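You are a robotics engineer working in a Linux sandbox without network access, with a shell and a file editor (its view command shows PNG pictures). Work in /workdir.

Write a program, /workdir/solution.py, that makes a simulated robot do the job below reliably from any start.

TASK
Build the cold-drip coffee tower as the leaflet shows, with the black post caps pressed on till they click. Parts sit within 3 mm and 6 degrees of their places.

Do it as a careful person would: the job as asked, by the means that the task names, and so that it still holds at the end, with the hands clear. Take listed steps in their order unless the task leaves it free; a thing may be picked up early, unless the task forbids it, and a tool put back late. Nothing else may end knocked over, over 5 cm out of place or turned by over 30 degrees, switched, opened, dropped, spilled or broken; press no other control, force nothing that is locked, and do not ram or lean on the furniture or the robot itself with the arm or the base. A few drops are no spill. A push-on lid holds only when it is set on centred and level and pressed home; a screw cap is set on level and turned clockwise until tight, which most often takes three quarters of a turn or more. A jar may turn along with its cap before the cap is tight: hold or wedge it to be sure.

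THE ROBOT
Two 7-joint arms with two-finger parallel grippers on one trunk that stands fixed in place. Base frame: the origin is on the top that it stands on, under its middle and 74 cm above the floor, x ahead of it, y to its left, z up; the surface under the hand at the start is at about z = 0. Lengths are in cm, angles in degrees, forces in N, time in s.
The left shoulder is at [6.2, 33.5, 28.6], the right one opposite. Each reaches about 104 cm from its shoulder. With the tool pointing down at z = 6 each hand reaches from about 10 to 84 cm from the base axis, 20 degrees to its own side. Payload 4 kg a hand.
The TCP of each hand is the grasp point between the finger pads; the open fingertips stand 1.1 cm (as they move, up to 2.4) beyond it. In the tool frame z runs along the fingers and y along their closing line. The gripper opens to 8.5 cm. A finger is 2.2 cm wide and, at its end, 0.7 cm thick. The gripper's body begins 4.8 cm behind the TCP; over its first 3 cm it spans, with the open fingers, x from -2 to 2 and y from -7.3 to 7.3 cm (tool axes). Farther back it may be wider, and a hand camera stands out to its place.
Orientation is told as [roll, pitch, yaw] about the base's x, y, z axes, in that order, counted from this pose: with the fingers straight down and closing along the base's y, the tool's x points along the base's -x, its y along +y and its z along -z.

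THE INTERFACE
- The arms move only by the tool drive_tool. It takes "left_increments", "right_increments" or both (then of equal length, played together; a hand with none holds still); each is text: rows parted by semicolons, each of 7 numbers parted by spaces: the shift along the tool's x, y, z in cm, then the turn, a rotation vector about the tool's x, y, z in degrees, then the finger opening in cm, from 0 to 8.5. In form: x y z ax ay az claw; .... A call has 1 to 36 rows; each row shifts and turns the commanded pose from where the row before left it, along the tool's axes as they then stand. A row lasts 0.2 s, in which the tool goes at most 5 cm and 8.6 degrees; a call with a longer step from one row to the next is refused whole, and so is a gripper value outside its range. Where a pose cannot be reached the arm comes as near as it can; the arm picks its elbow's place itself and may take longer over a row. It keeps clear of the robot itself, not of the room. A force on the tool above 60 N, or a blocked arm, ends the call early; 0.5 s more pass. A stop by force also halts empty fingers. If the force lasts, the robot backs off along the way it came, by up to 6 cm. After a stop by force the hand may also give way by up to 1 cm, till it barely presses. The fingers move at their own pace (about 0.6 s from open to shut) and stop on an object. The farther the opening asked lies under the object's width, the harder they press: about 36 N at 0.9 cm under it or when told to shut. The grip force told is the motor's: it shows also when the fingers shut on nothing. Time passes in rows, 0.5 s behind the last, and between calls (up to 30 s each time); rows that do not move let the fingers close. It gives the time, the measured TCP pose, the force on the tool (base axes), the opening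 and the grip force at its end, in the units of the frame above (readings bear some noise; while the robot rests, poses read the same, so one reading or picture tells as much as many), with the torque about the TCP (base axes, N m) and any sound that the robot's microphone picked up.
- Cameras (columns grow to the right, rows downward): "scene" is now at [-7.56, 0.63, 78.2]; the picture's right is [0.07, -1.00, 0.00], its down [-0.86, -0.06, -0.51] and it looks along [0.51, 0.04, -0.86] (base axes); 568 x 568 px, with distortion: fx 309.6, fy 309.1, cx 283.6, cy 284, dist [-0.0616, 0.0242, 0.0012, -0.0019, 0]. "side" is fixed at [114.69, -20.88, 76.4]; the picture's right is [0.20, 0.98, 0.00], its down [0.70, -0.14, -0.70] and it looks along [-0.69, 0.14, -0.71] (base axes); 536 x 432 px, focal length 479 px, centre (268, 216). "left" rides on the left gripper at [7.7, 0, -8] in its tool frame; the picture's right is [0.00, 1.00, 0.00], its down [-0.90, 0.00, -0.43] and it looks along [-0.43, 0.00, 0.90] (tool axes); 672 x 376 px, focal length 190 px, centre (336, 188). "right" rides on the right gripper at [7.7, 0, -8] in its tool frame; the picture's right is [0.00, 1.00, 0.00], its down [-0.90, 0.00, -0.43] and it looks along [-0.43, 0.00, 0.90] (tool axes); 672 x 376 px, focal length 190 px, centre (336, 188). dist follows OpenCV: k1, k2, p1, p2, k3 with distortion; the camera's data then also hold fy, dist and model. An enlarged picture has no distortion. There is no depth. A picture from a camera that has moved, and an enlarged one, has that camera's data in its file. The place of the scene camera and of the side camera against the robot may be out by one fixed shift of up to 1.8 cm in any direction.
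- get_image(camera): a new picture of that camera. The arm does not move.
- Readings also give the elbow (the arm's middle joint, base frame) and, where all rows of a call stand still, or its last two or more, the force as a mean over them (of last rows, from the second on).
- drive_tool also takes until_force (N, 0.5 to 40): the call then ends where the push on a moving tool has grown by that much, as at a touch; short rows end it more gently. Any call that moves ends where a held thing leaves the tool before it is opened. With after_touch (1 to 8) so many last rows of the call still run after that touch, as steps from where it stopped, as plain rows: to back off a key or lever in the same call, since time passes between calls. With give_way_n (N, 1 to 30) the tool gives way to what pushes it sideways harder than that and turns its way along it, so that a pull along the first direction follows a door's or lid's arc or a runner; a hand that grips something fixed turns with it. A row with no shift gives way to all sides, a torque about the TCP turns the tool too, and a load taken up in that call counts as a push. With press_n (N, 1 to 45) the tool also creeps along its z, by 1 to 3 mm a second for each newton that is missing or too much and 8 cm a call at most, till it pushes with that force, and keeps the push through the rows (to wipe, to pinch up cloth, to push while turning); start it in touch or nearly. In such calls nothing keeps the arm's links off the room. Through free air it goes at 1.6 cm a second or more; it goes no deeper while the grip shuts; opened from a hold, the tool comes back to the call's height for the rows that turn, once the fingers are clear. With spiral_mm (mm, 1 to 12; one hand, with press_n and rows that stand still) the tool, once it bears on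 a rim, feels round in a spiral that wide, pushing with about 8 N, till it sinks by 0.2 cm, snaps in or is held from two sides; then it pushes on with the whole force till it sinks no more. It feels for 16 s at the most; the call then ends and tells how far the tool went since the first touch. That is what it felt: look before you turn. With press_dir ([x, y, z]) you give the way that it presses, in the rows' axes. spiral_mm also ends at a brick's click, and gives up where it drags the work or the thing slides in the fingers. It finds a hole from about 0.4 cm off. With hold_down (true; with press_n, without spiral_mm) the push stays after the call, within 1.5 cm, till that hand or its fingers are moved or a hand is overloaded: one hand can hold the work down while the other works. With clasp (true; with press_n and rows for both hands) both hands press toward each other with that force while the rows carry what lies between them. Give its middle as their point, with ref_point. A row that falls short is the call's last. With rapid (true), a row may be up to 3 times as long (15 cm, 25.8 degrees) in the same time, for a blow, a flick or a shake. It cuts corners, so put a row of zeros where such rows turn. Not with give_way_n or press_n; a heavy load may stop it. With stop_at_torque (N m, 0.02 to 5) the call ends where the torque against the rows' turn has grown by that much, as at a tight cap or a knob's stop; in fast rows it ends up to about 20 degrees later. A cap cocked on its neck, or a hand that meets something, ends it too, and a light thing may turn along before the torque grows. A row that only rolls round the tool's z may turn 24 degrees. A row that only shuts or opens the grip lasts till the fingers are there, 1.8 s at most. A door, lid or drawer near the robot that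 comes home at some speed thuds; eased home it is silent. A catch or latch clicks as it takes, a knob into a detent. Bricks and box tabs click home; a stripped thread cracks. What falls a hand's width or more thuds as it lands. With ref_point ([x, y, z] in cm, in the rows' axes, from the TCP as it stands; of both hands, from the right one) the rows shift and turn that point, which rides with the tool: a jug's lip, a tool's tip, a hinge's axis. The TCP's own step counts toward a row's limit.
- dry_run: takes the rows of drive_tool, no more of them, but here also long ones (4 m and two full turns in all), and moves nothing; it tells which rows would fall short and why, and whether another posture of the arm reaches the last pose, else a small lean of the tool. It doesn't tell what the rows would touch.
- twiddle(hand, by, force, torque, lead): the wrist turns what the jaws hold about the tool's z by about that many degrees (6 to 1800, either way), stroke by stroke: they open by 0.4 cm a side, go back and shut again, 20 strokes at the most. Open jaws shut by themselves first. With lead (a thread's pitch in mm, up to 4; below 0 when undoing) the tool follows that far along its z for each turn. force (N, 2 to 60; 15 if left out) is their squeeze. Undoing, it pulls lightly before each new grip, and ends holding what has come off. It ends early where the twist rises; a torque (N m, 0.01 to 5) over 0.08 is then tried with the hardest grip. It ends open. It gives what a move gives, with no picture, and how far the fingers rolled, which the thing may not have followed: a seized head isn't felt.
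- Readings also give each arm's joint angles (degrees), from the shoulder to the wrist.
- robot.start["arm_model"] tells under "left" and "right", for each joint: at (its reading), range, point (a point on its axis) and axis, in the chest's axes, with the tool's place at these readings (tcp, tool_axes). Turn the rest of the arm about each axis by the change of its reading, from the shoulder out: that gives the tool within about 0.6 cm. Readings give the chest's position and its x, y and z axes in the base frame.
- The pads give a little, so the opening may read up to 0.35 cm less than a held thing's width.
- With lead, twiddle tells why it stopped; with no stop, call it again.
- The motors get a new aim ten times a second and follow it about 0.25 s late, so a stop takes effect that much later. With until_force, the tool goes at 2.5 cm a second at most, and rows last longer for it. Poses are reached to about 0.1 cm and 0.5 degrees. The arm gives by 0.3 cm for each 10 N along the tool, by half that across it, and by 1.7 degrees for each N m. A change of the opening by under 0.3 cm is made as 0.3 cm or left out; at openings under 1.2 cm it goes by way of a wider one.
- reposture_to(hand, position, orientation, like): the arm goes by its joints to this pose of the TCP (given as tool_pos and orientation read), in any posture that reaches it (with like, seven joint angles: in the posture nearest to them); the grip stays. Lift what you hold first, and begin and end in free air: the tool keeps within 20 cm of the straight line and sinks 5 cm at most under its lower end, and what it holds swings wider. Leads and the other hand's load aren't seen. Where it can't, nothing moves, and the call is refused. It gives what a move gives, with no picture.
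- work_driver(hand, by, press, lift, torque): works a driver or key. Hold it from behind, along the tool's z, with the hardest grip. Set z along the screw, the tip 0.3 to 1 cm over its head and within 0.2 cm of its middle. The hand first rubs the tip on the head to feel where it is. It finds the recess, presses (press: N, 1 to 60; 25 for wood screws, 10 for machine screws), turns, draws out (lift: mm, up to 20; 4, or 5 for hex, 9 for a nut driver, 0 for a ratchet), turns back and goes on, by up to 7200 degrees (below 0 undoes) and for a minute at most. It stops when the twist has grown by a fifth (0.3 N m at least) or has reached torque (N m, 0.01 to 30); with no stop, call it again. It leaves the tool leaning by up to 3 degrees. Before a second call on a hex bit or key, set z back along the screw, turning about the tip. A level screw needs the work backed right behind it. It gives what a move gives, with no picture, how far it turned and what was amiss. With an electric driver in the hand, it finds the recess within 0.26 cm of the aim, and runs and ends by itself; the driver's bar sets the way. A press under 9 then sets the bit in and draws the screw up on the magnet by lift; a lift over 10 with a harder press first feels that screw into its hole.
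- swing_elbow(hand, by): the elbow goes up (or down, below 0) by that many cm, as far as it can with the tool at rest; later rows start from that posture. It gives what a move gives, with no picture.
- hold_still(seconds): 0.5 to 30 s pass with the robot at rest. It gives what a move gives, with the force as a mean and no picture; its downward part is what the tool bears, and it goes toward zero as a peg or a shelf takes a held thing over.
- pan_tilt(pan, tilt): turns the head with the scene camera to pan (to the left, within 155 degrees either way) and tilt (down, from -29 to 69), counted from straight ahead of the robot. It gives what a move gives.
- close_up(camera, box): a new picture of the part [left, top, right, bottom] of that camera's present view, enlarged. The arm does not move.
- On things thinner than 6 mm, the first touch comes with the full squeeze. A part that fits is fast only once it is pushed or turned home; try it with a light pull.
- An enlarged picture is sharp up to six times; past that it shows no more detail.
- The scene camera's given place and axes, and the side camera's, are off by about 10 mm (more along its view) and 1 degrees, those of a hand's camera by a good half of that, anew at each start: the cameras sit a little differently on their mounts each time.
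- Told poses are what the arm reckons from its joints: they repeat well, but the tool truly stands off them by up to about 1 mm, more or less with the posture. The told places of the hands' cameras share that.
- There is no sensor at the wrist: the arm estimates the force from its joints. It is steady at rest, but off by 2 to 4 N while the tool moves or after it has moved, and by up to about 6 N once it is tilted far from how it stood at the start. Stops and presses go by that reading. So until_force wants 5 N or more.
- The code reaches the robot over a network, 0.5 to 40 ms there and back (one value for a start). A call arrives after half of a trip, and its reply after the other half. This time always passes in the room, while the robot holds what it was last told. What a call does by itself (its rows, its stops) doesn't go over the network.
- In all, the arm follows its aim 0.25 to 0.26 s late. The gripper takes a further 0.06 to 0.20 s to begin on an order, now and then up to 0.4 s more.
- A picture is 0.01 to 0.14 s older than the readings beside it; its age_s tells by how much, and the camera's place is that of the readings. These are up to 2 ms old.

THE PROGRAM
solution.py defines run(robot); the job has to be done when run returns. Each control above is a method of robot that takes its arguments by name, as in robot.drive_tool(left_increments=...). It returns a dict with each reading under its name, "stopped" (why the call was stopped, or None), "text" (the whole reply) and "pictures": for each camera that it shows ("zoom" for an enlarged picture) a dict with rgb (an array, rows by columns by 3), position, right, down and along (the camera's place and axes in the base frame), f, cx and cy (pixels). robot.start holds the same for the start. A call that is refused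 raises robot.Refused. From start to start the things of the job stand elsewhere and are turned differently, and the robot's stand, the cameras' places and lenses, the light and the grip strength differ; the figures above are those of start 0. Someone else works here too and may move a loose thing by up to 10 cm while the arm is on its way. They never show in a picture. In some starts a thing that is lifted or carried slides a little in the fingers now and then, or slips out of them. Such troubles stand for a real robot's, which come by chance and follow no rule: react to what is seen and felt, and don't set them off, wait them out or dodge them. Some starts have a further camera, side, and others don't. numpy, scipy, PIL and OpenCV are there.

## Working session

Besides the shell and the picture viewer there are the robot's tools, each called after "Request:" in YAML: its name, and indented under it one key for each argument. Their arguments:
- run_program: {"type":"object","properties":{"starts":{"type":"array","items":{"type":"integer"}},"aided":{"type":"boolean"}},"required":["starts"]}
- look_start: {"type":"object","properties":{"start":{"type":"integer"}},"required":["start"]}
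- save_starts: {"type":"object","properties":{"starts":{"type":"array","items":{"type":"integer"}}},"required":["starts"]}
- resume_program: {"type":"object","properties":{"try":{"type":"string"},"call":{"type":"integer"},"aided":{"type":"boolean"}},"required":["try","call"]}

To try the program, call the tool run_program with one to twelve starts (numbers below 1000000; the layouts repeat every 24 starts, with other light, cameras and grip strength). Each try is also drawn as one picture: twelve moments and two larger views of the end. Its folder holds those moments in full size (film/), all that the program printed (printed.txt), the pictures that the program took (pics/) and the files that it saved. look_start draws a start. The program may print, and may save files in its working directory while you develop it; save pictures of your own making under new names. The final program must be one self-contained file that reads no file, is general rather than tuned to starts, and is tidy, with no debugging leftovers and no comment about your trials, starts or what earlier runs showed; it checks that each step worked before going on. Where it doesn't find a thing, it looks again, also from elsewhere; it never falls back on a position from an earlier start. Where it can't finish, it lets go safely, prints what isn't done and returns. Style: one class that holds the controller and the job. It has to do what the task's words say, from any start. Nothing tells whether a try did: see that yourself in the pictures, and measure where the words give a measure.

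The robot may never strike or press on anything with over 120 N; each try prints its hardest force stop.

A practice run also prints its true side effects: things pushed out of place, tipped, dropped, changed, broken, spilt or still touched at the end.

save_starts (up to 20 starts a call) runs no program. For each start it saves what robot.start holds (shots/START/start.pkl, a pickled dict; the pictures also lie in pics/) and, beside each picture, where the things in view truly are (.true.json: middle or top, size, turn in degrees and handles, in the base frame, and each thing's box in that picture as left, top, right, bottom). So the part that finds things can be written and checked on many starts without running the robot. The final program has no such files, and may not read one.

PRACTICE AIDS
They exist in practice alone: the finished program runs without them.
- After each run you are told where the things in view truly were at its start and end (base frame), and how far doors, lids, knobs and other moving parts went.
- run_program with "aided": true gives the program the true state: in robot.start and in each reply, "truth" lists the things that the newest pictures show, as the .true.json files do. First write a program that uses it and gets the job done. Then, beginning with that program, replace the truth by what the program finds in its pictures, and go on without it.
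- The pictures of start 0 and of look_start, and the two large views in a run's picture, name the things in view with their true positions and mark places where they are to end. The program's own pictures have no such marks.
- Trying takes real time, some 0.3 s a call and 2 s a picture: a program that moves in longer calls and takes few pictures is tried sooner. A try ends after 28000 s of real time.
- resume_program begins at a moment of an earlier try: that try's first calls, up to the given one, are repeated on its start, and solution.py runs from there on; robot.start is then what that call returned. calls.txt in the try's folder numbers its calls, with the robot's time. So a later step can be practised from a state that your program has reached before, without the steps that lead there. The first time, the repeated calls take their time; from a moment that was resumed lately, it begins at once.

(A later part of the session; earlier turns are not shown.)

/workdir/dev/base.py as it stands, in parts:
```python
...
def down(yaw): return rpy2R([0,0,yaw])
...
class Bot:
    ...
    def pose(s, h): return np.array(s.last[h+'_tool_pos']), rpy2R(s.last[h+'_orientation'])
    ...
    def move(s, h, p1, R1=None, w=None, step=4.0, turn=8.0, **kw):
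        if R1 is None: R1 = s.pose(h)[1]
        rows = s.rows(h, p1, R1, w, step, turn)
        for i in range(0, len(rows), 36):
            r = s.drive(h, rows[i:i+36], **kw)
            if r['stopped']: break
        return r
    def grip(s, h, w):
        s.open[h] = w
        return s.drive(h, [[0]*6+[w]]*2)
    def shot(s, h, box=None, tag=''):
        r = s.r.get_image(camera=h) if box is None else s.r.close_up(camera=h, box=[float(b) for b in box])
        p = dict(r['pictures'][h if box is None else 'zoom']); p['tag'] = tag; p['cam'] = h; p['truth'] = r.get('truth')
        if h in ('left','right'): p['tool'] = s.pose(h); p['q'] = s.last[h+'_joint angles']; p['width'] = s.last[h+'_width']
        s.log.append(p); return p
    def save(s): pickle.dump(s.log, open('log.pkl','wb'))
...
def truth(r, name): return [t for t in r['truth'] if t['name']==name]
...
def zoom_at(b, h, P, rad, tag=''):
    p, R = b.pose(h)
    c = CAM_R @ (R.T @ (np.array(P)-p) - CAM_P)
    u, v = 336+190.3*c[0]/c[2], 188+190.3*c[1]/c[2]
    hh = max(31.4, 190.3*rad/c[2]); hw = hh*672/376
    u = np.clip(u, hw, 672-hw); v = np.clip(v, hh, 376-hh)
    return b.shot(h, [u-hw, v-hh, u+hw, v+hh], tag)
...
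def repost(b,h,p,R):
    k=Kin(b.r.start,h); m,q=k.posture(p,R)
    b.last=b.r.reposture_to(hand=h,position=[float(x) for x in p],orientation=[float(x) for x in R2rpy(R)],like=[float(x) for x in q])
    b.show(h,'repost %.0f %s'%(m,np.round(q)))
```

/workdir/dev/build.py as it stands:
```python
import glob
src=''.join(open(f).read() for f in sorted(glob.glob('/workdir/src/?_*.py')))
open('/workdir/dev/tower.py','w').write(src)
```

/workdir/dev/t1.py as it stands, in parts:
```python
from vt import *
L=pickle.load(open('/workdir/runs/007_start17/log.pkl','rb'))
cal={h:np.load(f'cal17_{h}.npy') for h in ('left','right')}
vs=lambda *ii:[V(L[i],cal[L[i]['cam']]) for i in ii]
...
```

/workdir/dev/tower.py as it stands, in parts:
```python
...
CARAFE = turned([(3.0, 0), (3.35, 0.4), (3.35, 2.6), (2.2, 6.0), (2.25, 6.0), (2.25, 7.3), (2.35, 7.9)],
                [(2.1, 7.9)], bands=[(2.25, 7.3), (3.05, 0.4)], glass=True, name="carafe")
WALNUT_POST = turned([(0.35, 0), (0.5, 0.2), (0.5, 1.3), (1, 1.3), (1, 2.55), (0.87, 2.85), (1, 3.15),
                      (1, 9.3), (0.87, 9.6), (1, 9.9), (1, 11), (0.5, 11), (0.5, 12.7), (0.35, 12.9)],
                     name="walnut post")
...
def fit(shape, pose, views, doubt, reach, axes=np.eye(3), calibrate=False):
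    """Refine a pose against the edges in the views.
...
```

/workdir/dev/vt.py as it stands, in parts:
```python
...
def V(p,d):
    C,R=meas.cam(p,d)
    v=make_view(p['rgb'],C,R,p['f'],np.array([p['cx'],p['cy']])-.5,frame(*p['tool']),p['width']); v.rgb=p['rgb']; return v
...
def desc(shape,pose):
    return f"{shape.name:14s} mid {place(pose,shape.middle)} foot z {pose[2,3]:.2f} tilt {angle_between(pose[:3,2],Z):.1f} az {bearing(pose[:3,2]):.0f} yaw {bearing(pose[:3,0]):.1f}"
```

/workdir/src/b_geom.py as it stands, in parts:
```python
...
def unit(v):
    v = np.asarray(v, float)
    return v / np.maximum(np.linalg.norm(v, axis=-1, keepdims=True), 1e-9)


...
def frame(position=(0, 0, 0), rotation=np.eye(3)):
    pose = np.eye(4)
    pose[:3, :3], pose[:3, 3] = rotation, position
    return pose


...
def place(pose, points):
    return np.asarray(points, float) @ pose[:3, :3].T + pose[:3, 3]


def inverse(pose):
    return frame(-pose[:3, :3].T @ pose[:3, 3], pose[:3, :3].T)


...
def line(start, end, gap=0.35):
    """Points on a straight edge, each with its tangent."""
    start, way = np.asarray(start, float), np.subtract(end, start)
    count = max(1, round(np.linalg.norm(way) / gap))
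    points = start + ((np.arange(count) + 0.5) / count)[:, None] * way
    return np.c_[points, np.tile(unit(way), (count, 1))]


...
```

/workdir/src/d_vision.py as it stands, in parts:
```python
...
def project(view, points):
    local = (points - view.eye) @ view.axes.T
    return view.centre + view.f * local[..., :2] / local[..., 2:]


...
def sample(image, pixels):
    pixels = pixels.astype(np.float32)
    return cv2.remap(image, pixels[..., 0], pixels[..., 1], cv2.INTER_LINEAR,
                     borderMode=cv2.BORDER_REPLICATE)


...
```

View /workdir/start0/pics/000_scene.png

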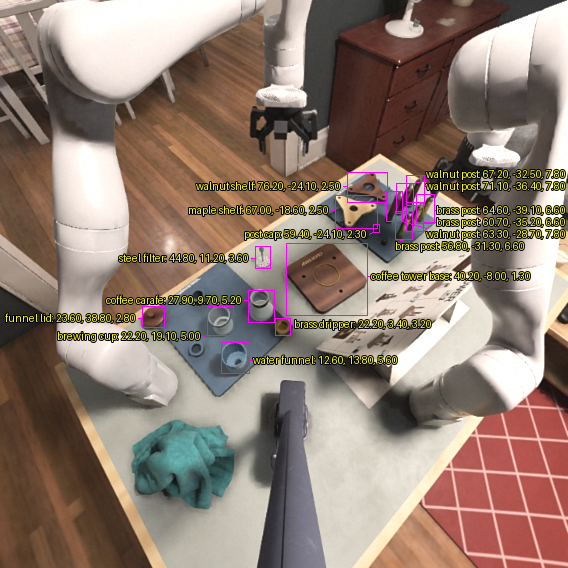

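View /workdir/pics/m2.png

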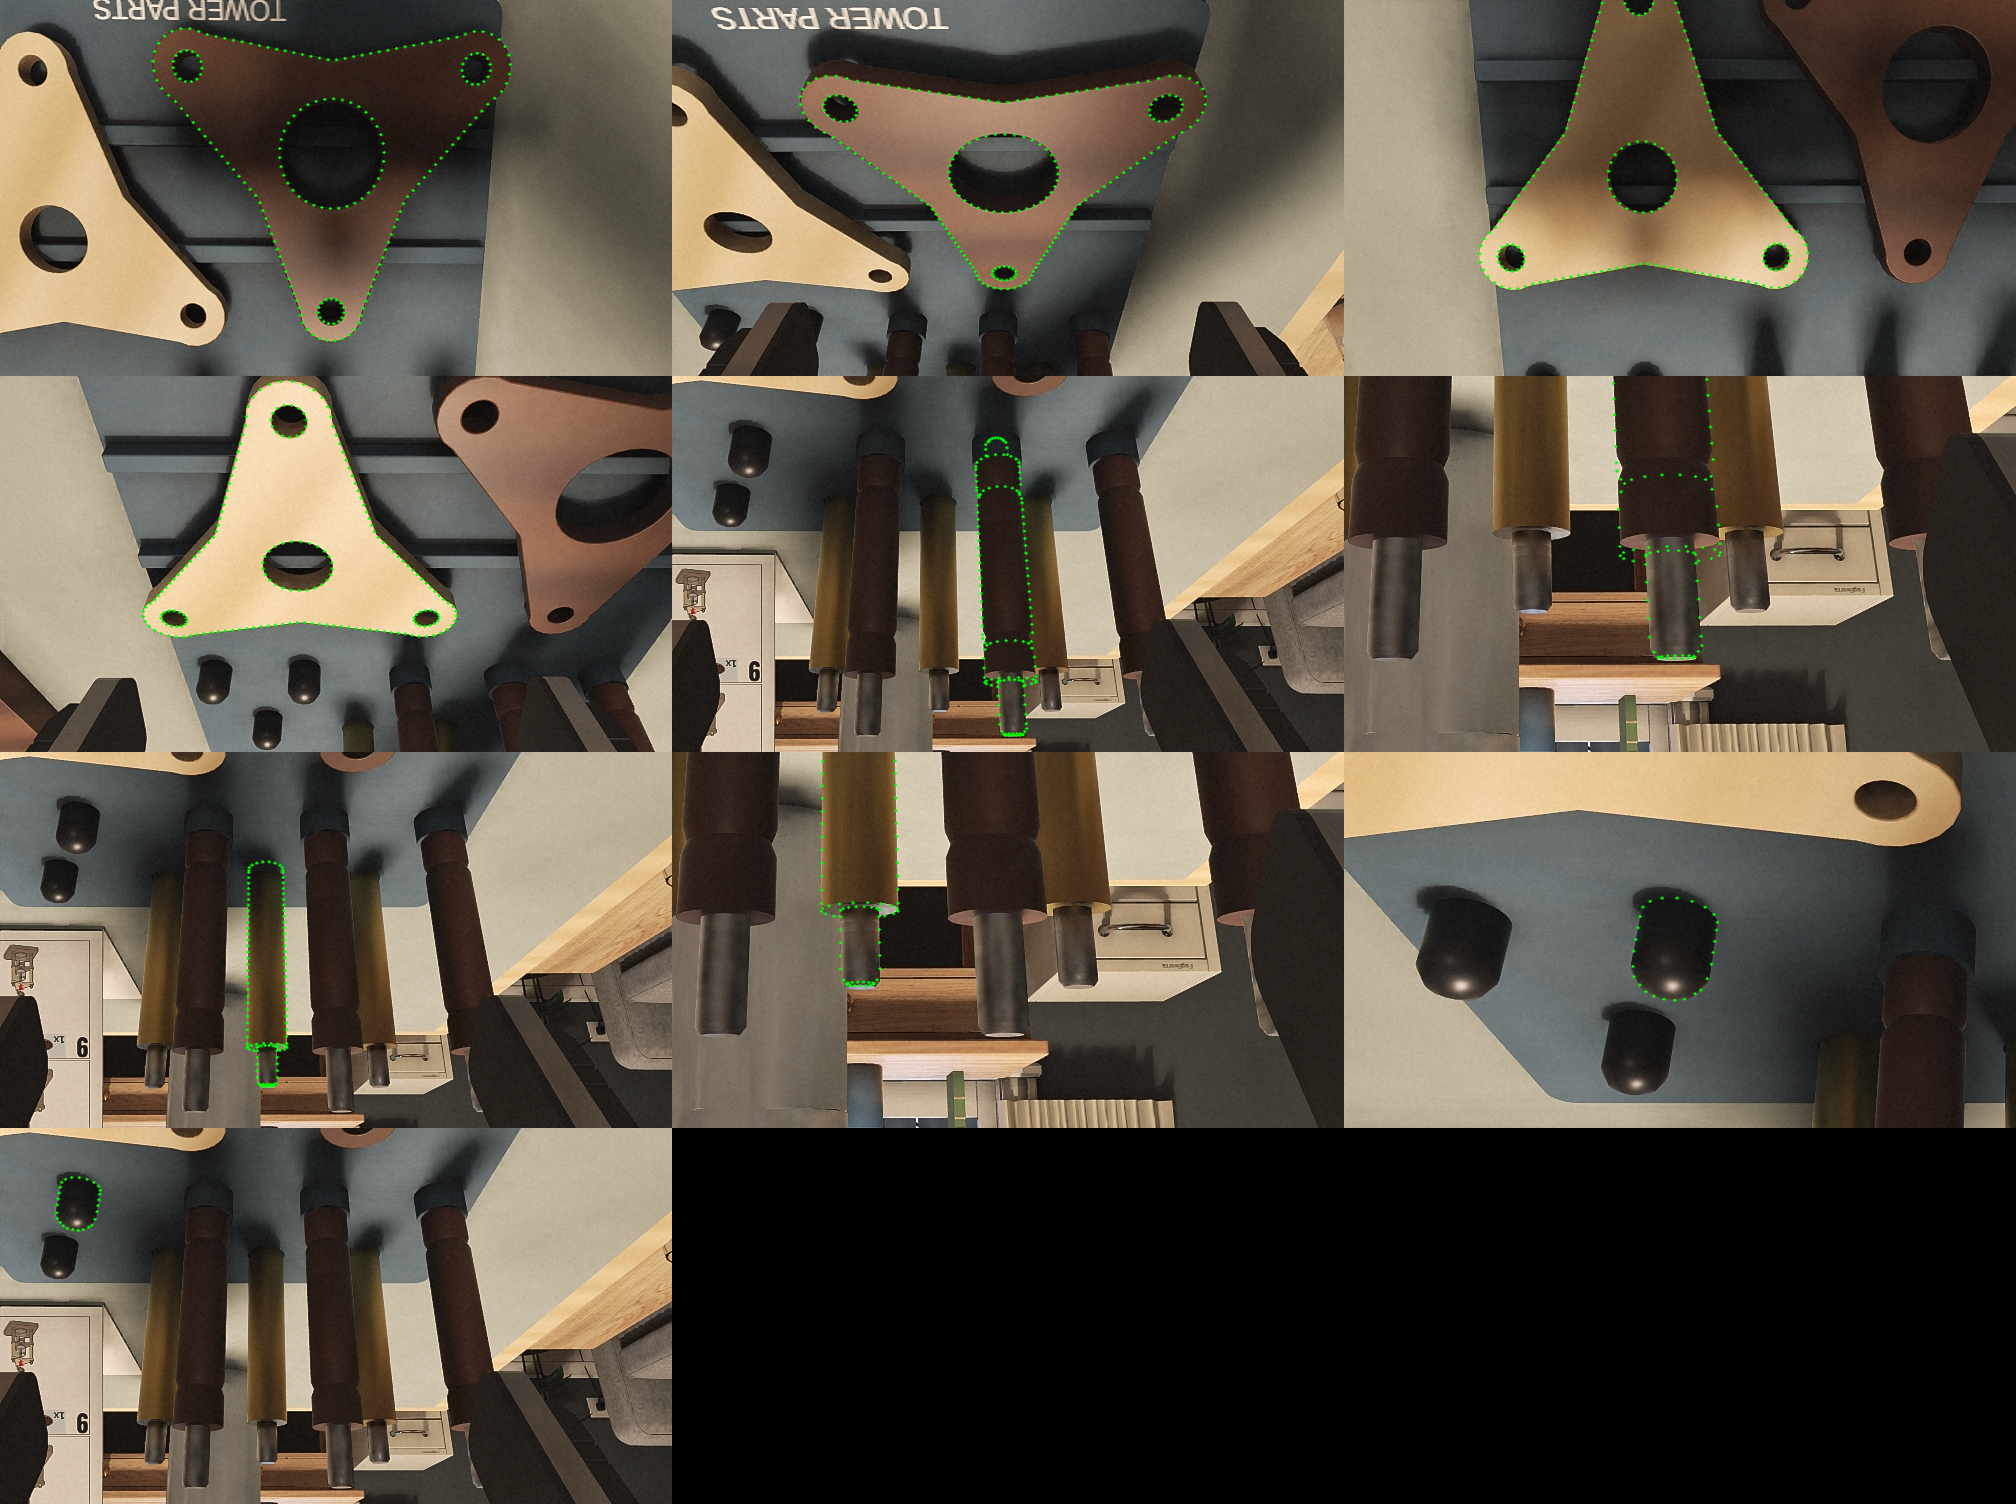

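```bash
cd /workdir; head -60 all_truth.txt; cat dev/sheet.py; cat dev/meas.py | head -40; cat solution.py; ls pics
```

```text
--- 0
   brass dripper [22.2, 3.4, 3.2] [4.0, 4.0, 3.9] -180.0 0 [1.2, 5.1] 
   brewing cup [22.2, 19.1, 5.0] [5.5, 5.5, 7.6] 139.0 0 [1.2, 8.8] 
   coffee carafe [27.9, 9.7, 5.2] [6.7, 6.7, 7.9] -56.0 0 [1.2, 9.1] 
   coffee tower base [40.2, -8.0, 1.3] [18.0, 18.0, 2.6] 129.0 0 [0.0, 2.6] 
   funnel lid [23.6, 38.8, 2.8] [6.0, 6.0, 3.1] 110.0 0 [1.2, 4.3] 
   maple shelf [67.0, -18.6, 2.5] [13.9, 12.7, 1.0] -165.0 0 [2.0, 3.0] 
   post cap [59.4, -24.1, 2.3] [1.8, 1.8, 2.1] 45.0 0 [1.2, 3.3] 
   steel filter [44.8, 11.2, 3.6] [4.6, 4.6, 7.2] -170.0 0 [0.0, 7.3] 
   walnut shelf [76.2, -24.1, 2.5] [13.9, 12.7, 1.0] 135.0 0 [2.0, 3.0] 
   water funnel [12.6, 13.8, 5.6] [5.9, 5.9, 8.7] -171.0 0 [1.2, 9.9] 
--- 1
   brass dripper [54.1, 28.5, 3.2] [4.0, 4.0, 3.9] -173.0 0 [1.2, 5.1] 
   brewing cup [47.5, 27.7, 5.0] [5.5, 5.5, 7.6] 95.0 0 [1.2, 8.8] 
   coffee carafe [52.8, 18.8, 5.2] [6.7, 6.7, 7.9] 111.0 0 [1.2, 9.1] 
   coffee tower base [45.6, -7.8, 1.3] [18.0, 18.0, 2.6] 105.0 0 [0.0, 2.6] 
   funnel lid [65.1, 4.1, 1.6] [6.0, 6.0, 3.1] 140.0 0 [0.0, 3.1] 
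   maple shelf [54.2, -30.5, 2.5] [13.9, 12.7, 1.0] 150.0 0 [2.0, 3.0] 
   post cap [45.0, -29.0, 2.3] [1.8, 1.8, 2.1] 0.0 0 [1.2, 3.3] 
   steel filter [35.5, 17.0, 4.8] [4.6, 4.6, 7.2] 175.0 0 [1.2, 8.5] 
   walnut shelf [56.8, -40.9, 2.5] [13.9, 12.7, 1.0] 90.0 0 [2.0, 3.0] 
   water funnel [64.4, 36.1, 5.6] [5.9, 5.9, 8.7] 118.0 0 [1.2, 9.9] 
--- 2
   brass dripper [46.8, 27.8, 3.2] [4.0, 4.0, 3.9] -76.0 0 [1.2, 5.1] 
   brewing cup [45.6, 34.5, 5.0] [5.5, 5.5, 7.6] 89.0 0 [1.2, 8.8] 
   coffee carafe [57.6, 23.6, 5.2] [6.7, 6.7, 7.9] 118.0 0 [1.2, 9.1] 
   coffee tower base [46.4, 3.7, 1.3] [18.0, 18.0, 2.6] 66.0 0 [0.0, 2.6] 
   funnel lid [62.5, 49.2, 2.1] [6.0, 6.0, 3.1] 133.0 15 [-0.5, 4.7] 
   maple shelf [54.2, -20.5, 2.5] [13.9, 12.7, 1.0] 150.0 0 [2.0, 3.0] 
   post cap [45.0, -19.0, 2.3] [1.8, 1.8, 2.1] 0.0 0 [1.2, 3.3] 
   steel filter [36.9, 14.5, 1.4] [4.6, 4.6, 7.2] 178.0 103 [-2.2, 5.0] 
   walnut shelf [56.8, -30.9, 2.5] [13.9, 12.7, 1.0] 90.0 0 [2.0, 3.0] 
   water funnel [51.5, 54.2, 4.4] [5.9, 5.9, 8.7] -117.0 0 [0.0, 8.7] 
--- 3
   brass dripper [37.3, 15.1, 3.2] [4.0, 4.0, 3.9] -179.0 0 [1.2, 5.1] 
   brewing cup [48.0, 25.7, 5.0] [5.5, 5.5, 7.6] 89.0 0 [1.2, 8.8] 
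   coffee carafe [52.5, 14.5, 5.2] [6.7, 6.7, 7.9] 0.0 0 [1.2, 9.1] 
   coffee tower base [43.7, -1.7, 1.3] [18.0, 18.0, 2.6] 84.0 0 [0.0, 2.6] 
   funnel lid [61.5, 17.8, 2.8] [6.0, 6.0, 3.1] 77.0 0 [1.2, 4.3] 
   maple shelf [54.2, -29.9, 2.5] [13.9, 12.7, 1.0] 152.0 0 [2.0, 3.0] 
   post cap [45.0, -28.7, 2.3] [1.8, 1.8, 2.1] 2.0 0 [1.2, 3.3] 
   steel filter [39.0, 28.0, 4.8] [4.6, 4.6, 7.2] 144.0 0 [1.2, 8.5] 
   walnut shelf [57.3, -40.2, 2.5] [13.9, 12.7, 1.0] 92.0 0 [2.0, 3.0] 
   water funnel [51.1, 41.5, 4.4] [5.9, 5.9, 8.7] -95.0 0 [0.0, 8.7] 
--- 4
   brass dripper [58.4, 26.0, 3.5] [4.0, 4.0, 3.9] 86.0 0 [1.5, 5.4] 
   brewing cup [47.0, 27.3, 5.0] [5.5, 5.5, 7.6] 86.0 0 [1.2, 8.8] 
   coffee carafe [54.7, 16.5, 5.2] [6.7, 6.7, 7.9] -88.0 0 [1.2, 9.1] 
   coffee tower base [45.9, -8.0, 1.3] [18.0, 18.0, 2.6] 114.0 0 [0.0, 2.6] 
   funnel lid [66.4, 34.8, 2.5] [6.0, 6.0, 3.1] -67.0 29 [-0.8, 5.9] 
   maple shelf [54.2, -30.5, 2.5] [13.9, 12.7, 1.0] 150.0 0 [2.0, 3.0] 
   post cap [45.0, -29.0, 2.3] [1.8, 1.8, 2.1] 0.0 0 [1.2, 3.3] 
   steel filter [39.4, 18.7, 4.8] [4.6, 4.6, 7.2] 88.0 0 [1.2, 8.5] 
   walnut shelf [56.8, -40.9, 2.5] [13.9, 12.7, 1.0] 90.0 0 [2.0, 3.0] 
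   water funnel [50.6, 37.0, 5.6] [5.9, 5.9, 8.7] -101.0 3 [1.1, 10.1] 
--- 5
   brass dripper [39.6, 17.7, 3.2] [4.0, 4.0, 3.9] -10.0 0 [1.2, 5.1] 
   brewing cup [47.0, 25.5, 5.0] [5.5, 5.5, 7.6] 90.0 0 [1.2, 8.8] 
   coffee carafe [38.8, 9.4, 4.6] [6.7, 6.7, 7.9] 89.0 15 [-0.1, 9.3] 
   coffee tower base [43.2, -7.3, 1.3] [18.0, 18.0, 2.6] 88.0 0 [0.0, 2.6] 
import sys,pickle
from PIL import Image, ImageDraw
def sheet(ims,out,cols=3,scale=1.0,labels=None):
    ims=[Image.fromarray(i) if not isinstance(i,Image.Image) else i for i in ims]
    w=int(max(i.width for i in ims)*scale);h=int(max(i.height for i in ims)*scale)
    rows=(len(ims)+cols-1)//cols
    W=Image.new('RGB',(w*cols,h*rows))
    for k,i in enumerate(ims):
        W.paste(i.resize((int(i.width*scale),int(i.height*scale)),Image.LANCZOS),((k%cols)*w,(k//cols)*h))
        if labels: ImageDraw.Draw(W).text(((k%cols)*w+3,(k//cols)*h+3),str(labels[k]),fill=(255,255,0))
    W.save(out)
if __name__=='__main__':
    L=pickle.load(open(sys.argv[1],'rb'))
    idx=eval(sys.argv[4]) if len(sys.argv)>4 else range(len(L))
    idx=list(idx)
    sheet([L[i]['rgb'] for i in idx],'/workdir/pics/m1.png',int(sys.argv[2]),float(sys.argv[3]),[f"{i} {L[i].get('tag','')}" for i in idx])
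import numpy as np, cv2, pickle
from scipy.optimize import least_squares
from scipy.spatial.transform import Rotation as Rot
from base import *
def circle(r,h,n,c=(0,0)):
    a=(np.arange(n)+.5)*2*np.pi/n
    return np.c_[c[0]+r*np.cos(a),c[1]+r*np.sin(a),np.full(n,h)], np.c_[-np.sin(a),np.cos(a),np.zeros(n)]
def line(p,q,n):
    p,q=np.array(p,float),np.array(q,float); s=((np.arange(n)+.5)/n)[:,None]
    return p+s*(q-p), np.tile(unit(q-p),(n,1))
def cam(p,d):
    "camera corrected by mount error d (cm, deg; tool axes)"
    Rt=p['tool'][1]; Rc=np.array([p['right'],p['down'],p['along']])
    return p['position']+Rt@d[:3], Rc@(Rt@rv(d[3:6])@Rt.T).T
def corrected(p,d):
    C,R=cam(p,d); q=dict(p); q.update(position=C,right=R[0],down=R[1],along=R[2]); return q
def pr(p,d,X):
    C,R=cam(p,d); x=(X-C)@R.T
    return np.c_[p['cx']-.5+p['f']*x[:,0]/x[:,2],p['cy']-.5+p['f']*x[:,1]/x[:,2]]
def edges(p,u,n,W,sig):
    if 'sm' not in p: p['sm']=cv2.GaussianBlur(p['rgb'].astype('f4'),(0,0),0.8)
    s=np.arange(-W-1,W+2); t=np.c_[-n[:,1],n[:,0]]
    pro=0
    for k in (-2,-1,0,1,2):
        q=u[:,None]+s[None,:,None]*n[:,None]+k*t[:,None]
        pro=pro+cv2.remap(p['sm'],q[...,0].astype('f4'),q[...,1].astype('f4'),cv2.INTER_LINEAR,borderMode=cv2.BORDER_REPLICATE)/5
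    g=np.linalg.norm(pro[:,2:]-pro[:,:-2],axis=2)/2; s=s[1:-1]
    pk=np.zeros(g.shape,bool); pk[:,1:-1]=(g[:,1:-1]>g[:,:-2])&(g[:,1:-1]>=g[:,2:])&(g[:,1:-1]>2.0)
    sc=np.where(pk,g/(g+10)*np.exp(-.5*(s/sig)**2),0); i=np.clip(sc.argmax(1),1,len(s)-2); r=np.arange(len(u))
    a,b,c=g[r,i-1],g[r,i],g[r,i+1]
    off=s[i]+np.clip(.5*(a-c)/np.minimum(a-2*b+c,-1e-6),-1,1)
    ok=(sc.max(1)>0)&(u[:,0]>3)&(u[:,1]>3)&(u[:,0]<p['rgb'].shape[1]-4)&(u[:,1]<p['rgb'].shape[0]-4)
    return off,ok
def solve(views,gen,x0,prior,Ws=(25,20,12,8,5,4,3,3),verbose=True):
    "gen(x,k)->(X,T,d)"
    x=np.array(x0,float); x0=x.copy()
    for W in Ws:
        obs=[]
        for k,p in enumerate(views):
            X,T,d=gen(x,k); u=pr(p,d,X); t=pr(p,d,X+.01*T)-u; t/=np.linalg.norm(t,axis=1)[:,None]; n=np.c_[-t[:,1],t[:,0]]
import sys; sys.path.insert(0,'/workdir/dev')
from base import *
def run(robot):
    b = Bot(robot); S=robot.start
    T = lambda n,i=0: np.array(truth(S,n)[i]['centre'])
    home={'left':[48,33,36],'right':[48,-33,36]}
    for h in home: repost(b,h,home[h],down(180))
    B = T('coffee tower base')+[0,0,1.3]
    for h,az in (('left',-45),('right',45)):
        for yaw,tilt,dist,off in [(0,0,24,15),(-70,0,24,15),(70,0,24,15),(-120,0,28,15),(120,0,28,15),(0,20,24,0),(0,-15,22,10),(0,0,34,10)]:
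            y=180+az+yaw
            p,R = look_pose(B,y,tilt,dist,off)
            if abs(yaw)>100: b.move(h,[*B[:2],30],down(180+az))
            b.move(h,p,R); b.grip(h,8.5)
            zoom_at(b,h,B,8,'base')
        b.move(h,home[h],down(180))
    def show(h,P,z,wo,name,yaw=180,rad=5,dz=0):
        o='right' if h=='left' else 'left'; s=1 if h=='left' else -1
        b.move(h,[P[0],P[1],28],down(yaw),w=wo); b.move(h,[P[0],P[1],z+3]); b.move(h,[P[0],P[1],z],step=1); b.grip(h,0); b.show(h,name)
        b.move(h,[P[0],P[1],z+3],step=1); b.move(h,[P[0],P[1],30]); b.shot(h,None,name+' own')
        b.move(h,[50,s*8,32],down(180+s*-90+0)); b.grip(h,0)
        C=np.array([50,s*8,32+P[2]-z+dz])
        zoom_at(b,h,C,rad,name+' own')
        for tilt in (64.3,80):
            p,R=look_pose(C,180-s*90,tilt,22,0); b.move(o,p,R); b.grip(o,8.5); zoom_at(b,o,C,rad,name)
            if rad>6: zoom_at(b,o,C+[0,0,4],2,name); zoom_at(b,o,C-[0,0,4],2,name)
        b.move(o,[48,-s*33,36],down(180))
        b.move(h,[P[0],P[1],30],down(yaw)); b.move(h,[P[0],P[1],z+3]); b.move(h,[P[0],P[1],z+0.05],step=0.5,until_force=10); b.grip(h,wo); b.move(h,[P[0],P[1],30])
    show('left',T('coffee carafe'),9.6,7,'carafe')
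    show('left',T('brewing cup'),9.5,8,'cup')
    show('left',T('steel filter'),9.6,4,'filter')
    show('left',T('brass dripper'),6.6,6,'dripper',rad=3)
    show('left',T('water funnel'),9.2,8.5,'funnel')
    show('left',T('funnel lid'),5.5,4,'lid',rad=3)
    b.move('left',home['left'],down(180))
    show('right',T('post cap'),4.4,3.2,'cap',rad=2)
    show('right',T('walnut post',2),12.5,3.5,'wpost',yaw=270,rad=7)
    show('right',T('brass post',2),11,3.5,'bpost',yaw=180,rad=7)
    b.save()
m0.png
m1.png
m2.png
m3.png
```

```bash
cd /workdir/dev; cat > t2.py <<'EOF'
from vt import *
L=pickle.load(open('/workdir/runs/007_start17/log.pkl','rb'))
cal={h:np.load(f'cal17_{h}.npy') for h in ('left','right')}
vs=lambda *ii:[V(L[i],cal[L[i]['cam']]) for i in ii]
def rectify(v,pose,hw,h0,h1,s=60):
    eye=place(inverse(pose),v.eye); side=unit(np.cross(Z,eye))
    r=np.arange(-hw,hw,1/s); h=np.arange(h1,h0,-1/s)
    P=r[None,:,None]*side+h[:,None,None]*Z
    px=project(v,place(pose,P)); im=sample(v.rgb,px).copy()
    im=(255*(im/255.)**0.6).astype('u1')
    for k in range(int(np.ceil(h0)),int(h1)+1):
        y=int((h1-k)*s); cv2.line(im,(0,y),(20,y),(0,255,0),1); cv2.putText(im,str(k),(22,y+4),0,0.4,(0,255,0))
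        for j in range(1,5): cv2.line(im,(0,y-int(j*s/5)),(8,y-int(j*s/5)),(0,255,0),1)
    for k in range(-int(hw),int(hw)+1):
        x=int((hw+k)*s); cv2.line(im,(x,0),(x,im.shape[0]),(0,255,255),1) if 0 else None
        for y in range(0,im.shape[0],12): im[y,min(x,im.shape[1]-1)]=(0,255,255)
    return im
if __name__=='__main__':
    views=vs(44,45,46,41)
    p=fit(WALNUT_POST,frame([44.5,-40.5,1.3]),views,[.3,.3,.01,2,2,2],0.4); print(desc(WALNUT_POST,p))
    ims=[rectify(v,p,2,-0.5,13.5) for v in views[:3]]
    views=vs(48,49)
    p=fit(CARAFE,frame([43.4,14,1.2]),views,[.3,.3,.01,.01,.01,2],0.4); print(desc(CARAFE,p))
    ims2=[rectify(v,p,4.2,-2.5,11.5) for v in views]
    cv2.imwrite('/workdir/pics/m1.png',np.hstack(ims+ims2)[...,::-1])
EOF
python3 t2.py
```

```text
walnut post    mid [ 44.76 -40.48   7.75] foot z 1.30 tilt 0.5 az -169 yaw 0.0
carafe         mid [43.41 13.79  5.16] foot z 1.21 tilt 0.0 az -108 yaw 0.0
```

View /workdir/pics/m1.png

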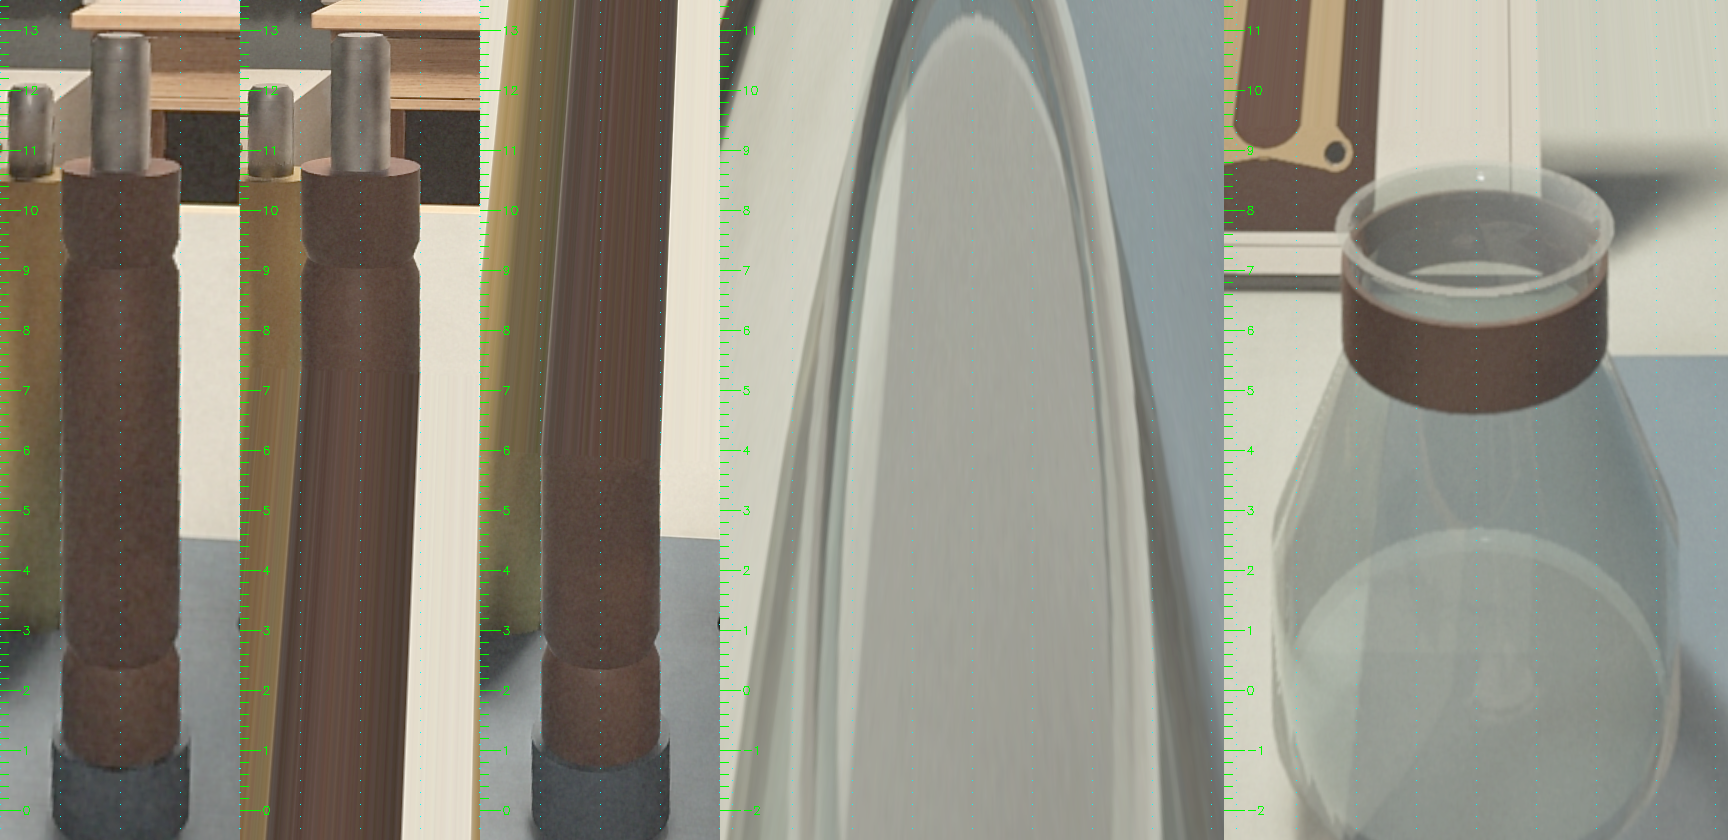

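```bash
cd /workdir; df -h . | tail -1; du -sh runs/*; ls runs/009_start17 runs/009_start17/pics | head -30; python3 - <<'EOF'
import pickle
L=pickle.load(open('/workdir/runs/009_start17/log.pkl','rb'))
print({k:(v if k not in('rgb','truth') else None) for k,v in L[0].items()})
print(set(l['rgb'].shape for l in L))
print(L[0]['truth'][:3])
EOF
cat > solution.py <<'EOF'
import sys; sys.path.insert(0,'/workdir/dev')
from base import *
import cv2
def run(robot):
    b = Bot(robot); S=robot.start
    B = np.array(truth(S,'coffee tower base')[0]['centre'])
    side={'left':1,'right':-1}
    def rot(h,p,tw=0): return down(180+tw+np.degrees(np.arctan2(p[1]-33*side[h],p[0]-6)))
    home={h:[42,40*s,38] for h,s in side.items()}
    for h in side:
        p=b.pose(h)[0]; b.move(h,[p[0],p[1],max(p[2],36)])
    for h in sorted(side,key=lambda h:-side[h]*b.pose(h)[0][1])[::-1]: repost(b,h,home[h],rot(h,home[h]))
    def go(h,p,tw=0):
        b.move(h,p,rot(h,p,tw)); r=b.grip(h,8.5)
        e=np.linalg.norm(b.pose(h)[0]-p)
        if e>0.4: print('short',h,p,round(e,1))
    for h,s in side.items():
        for k,p in enumerate([(52,44*s,38),(58,14*s,38),(32,12*s,38),(36,34*s,38)]):
            go(h,p)
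            for r in range(2):
                for c in range(3): b.shot(h,[224*c,125*r,224*c+224,125*r+125],f'pan {k}')
        for z,tw in ((30,0),(30,110),(17,60),(17,-60),(30,-110)):
            go(h,[B[0],B[1],z],tw); zoom_at(b,h,[B[0],B[1],2.2],10.5,'base')
        go(h,[B[0],B[1],36]); go(h,home[h])
    for p in b.log: p['rgb']=cv2.imencode('.png',p['rgb'])[1]
    b.log.append(dict(truth=S['truth'])); b.save()
EOF
```

```text
/dev/vda        252G  1.7G   80G   3% /
8.5M	runs/003_start0
8.7M	runs/004_start7
5.0M	runs/005_start7
9.4M	runs/006_start7
70M	runs/007_start17
5.6M	runs/008_start0
5.1M	runs/008_start17
5.2M	runs/008_start22
5.1M	runs/008_start4
70M	runs/009_start17
runs/009_start17:
calls.txt
film
film.png
log.pkl
pics
printed.txt
solution.py

runs/009_start17/pics:
000_left.json
000_left.png
000_right.json
000_right.png
000_scene.json
000_scene.png
000_side.json
000_side.png
007_zoom.json
007_zoom.png
011_zoom.json
011_zoom.png
015_zoom.json
015_zoom.png
020_zoom.json
020_zoom.png
025_zoom.json
025_zoom.png
029_zoom.json
029_zoom.png
{'position': array([45.35, -5.98, 26.25]), 'right': array([-0.7059, -0.7082, -0.0033]), 'down': array([-0.6414,  0.6373,  0.4272]), 'along': array([-0.3004,  0.3037, -0.9042]), 'f': 545.5, 'cx': 336.3, 'cy': 333.0, 'age_s': 0.021, 'rgb': None, 'tag': 'base', 'cam': 'left', 'truth': None, 'tool': (array([39.87, -0.43, 18.18]), array([[ 0.70833552, -0.70586618,  0.00370454],
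       [-0.70586727, -0.70834306, -0.00122766],
       [ 0.00349065, -0.00174532, -0.99999238]])), 'q': [34.4, 30.3, -15.6, 91.3, 9.2, 59.4, -7.7], 'width': 8.51}
{(376, 672, 3)}
[{'name': 'coffee tower base', 'centre': [42.2, -2.7, 1.3], 'size': [18.0, 18.0, 2.6], 'yaw': 96.0, 'tilt': 0, 'foot_top_z': [0.0, 2.6]}, {'name': 'walnut post', 'centre': [44.5, -46.0, 7.8], 'size': [2.0, 2.0, 12.9], 'yaw': 90.0, 'tilt': 0, 'foot_top_z': [1.3, 14.2]}, {'name': 'brass post', 'centre': [38.0, -43.3, 6.6], 'size': [2.0, 2.0, 11.9], 'yaw': 90.0, 'tilt': 0, 'foot_top_z': [0.6, 12.5]}]
```

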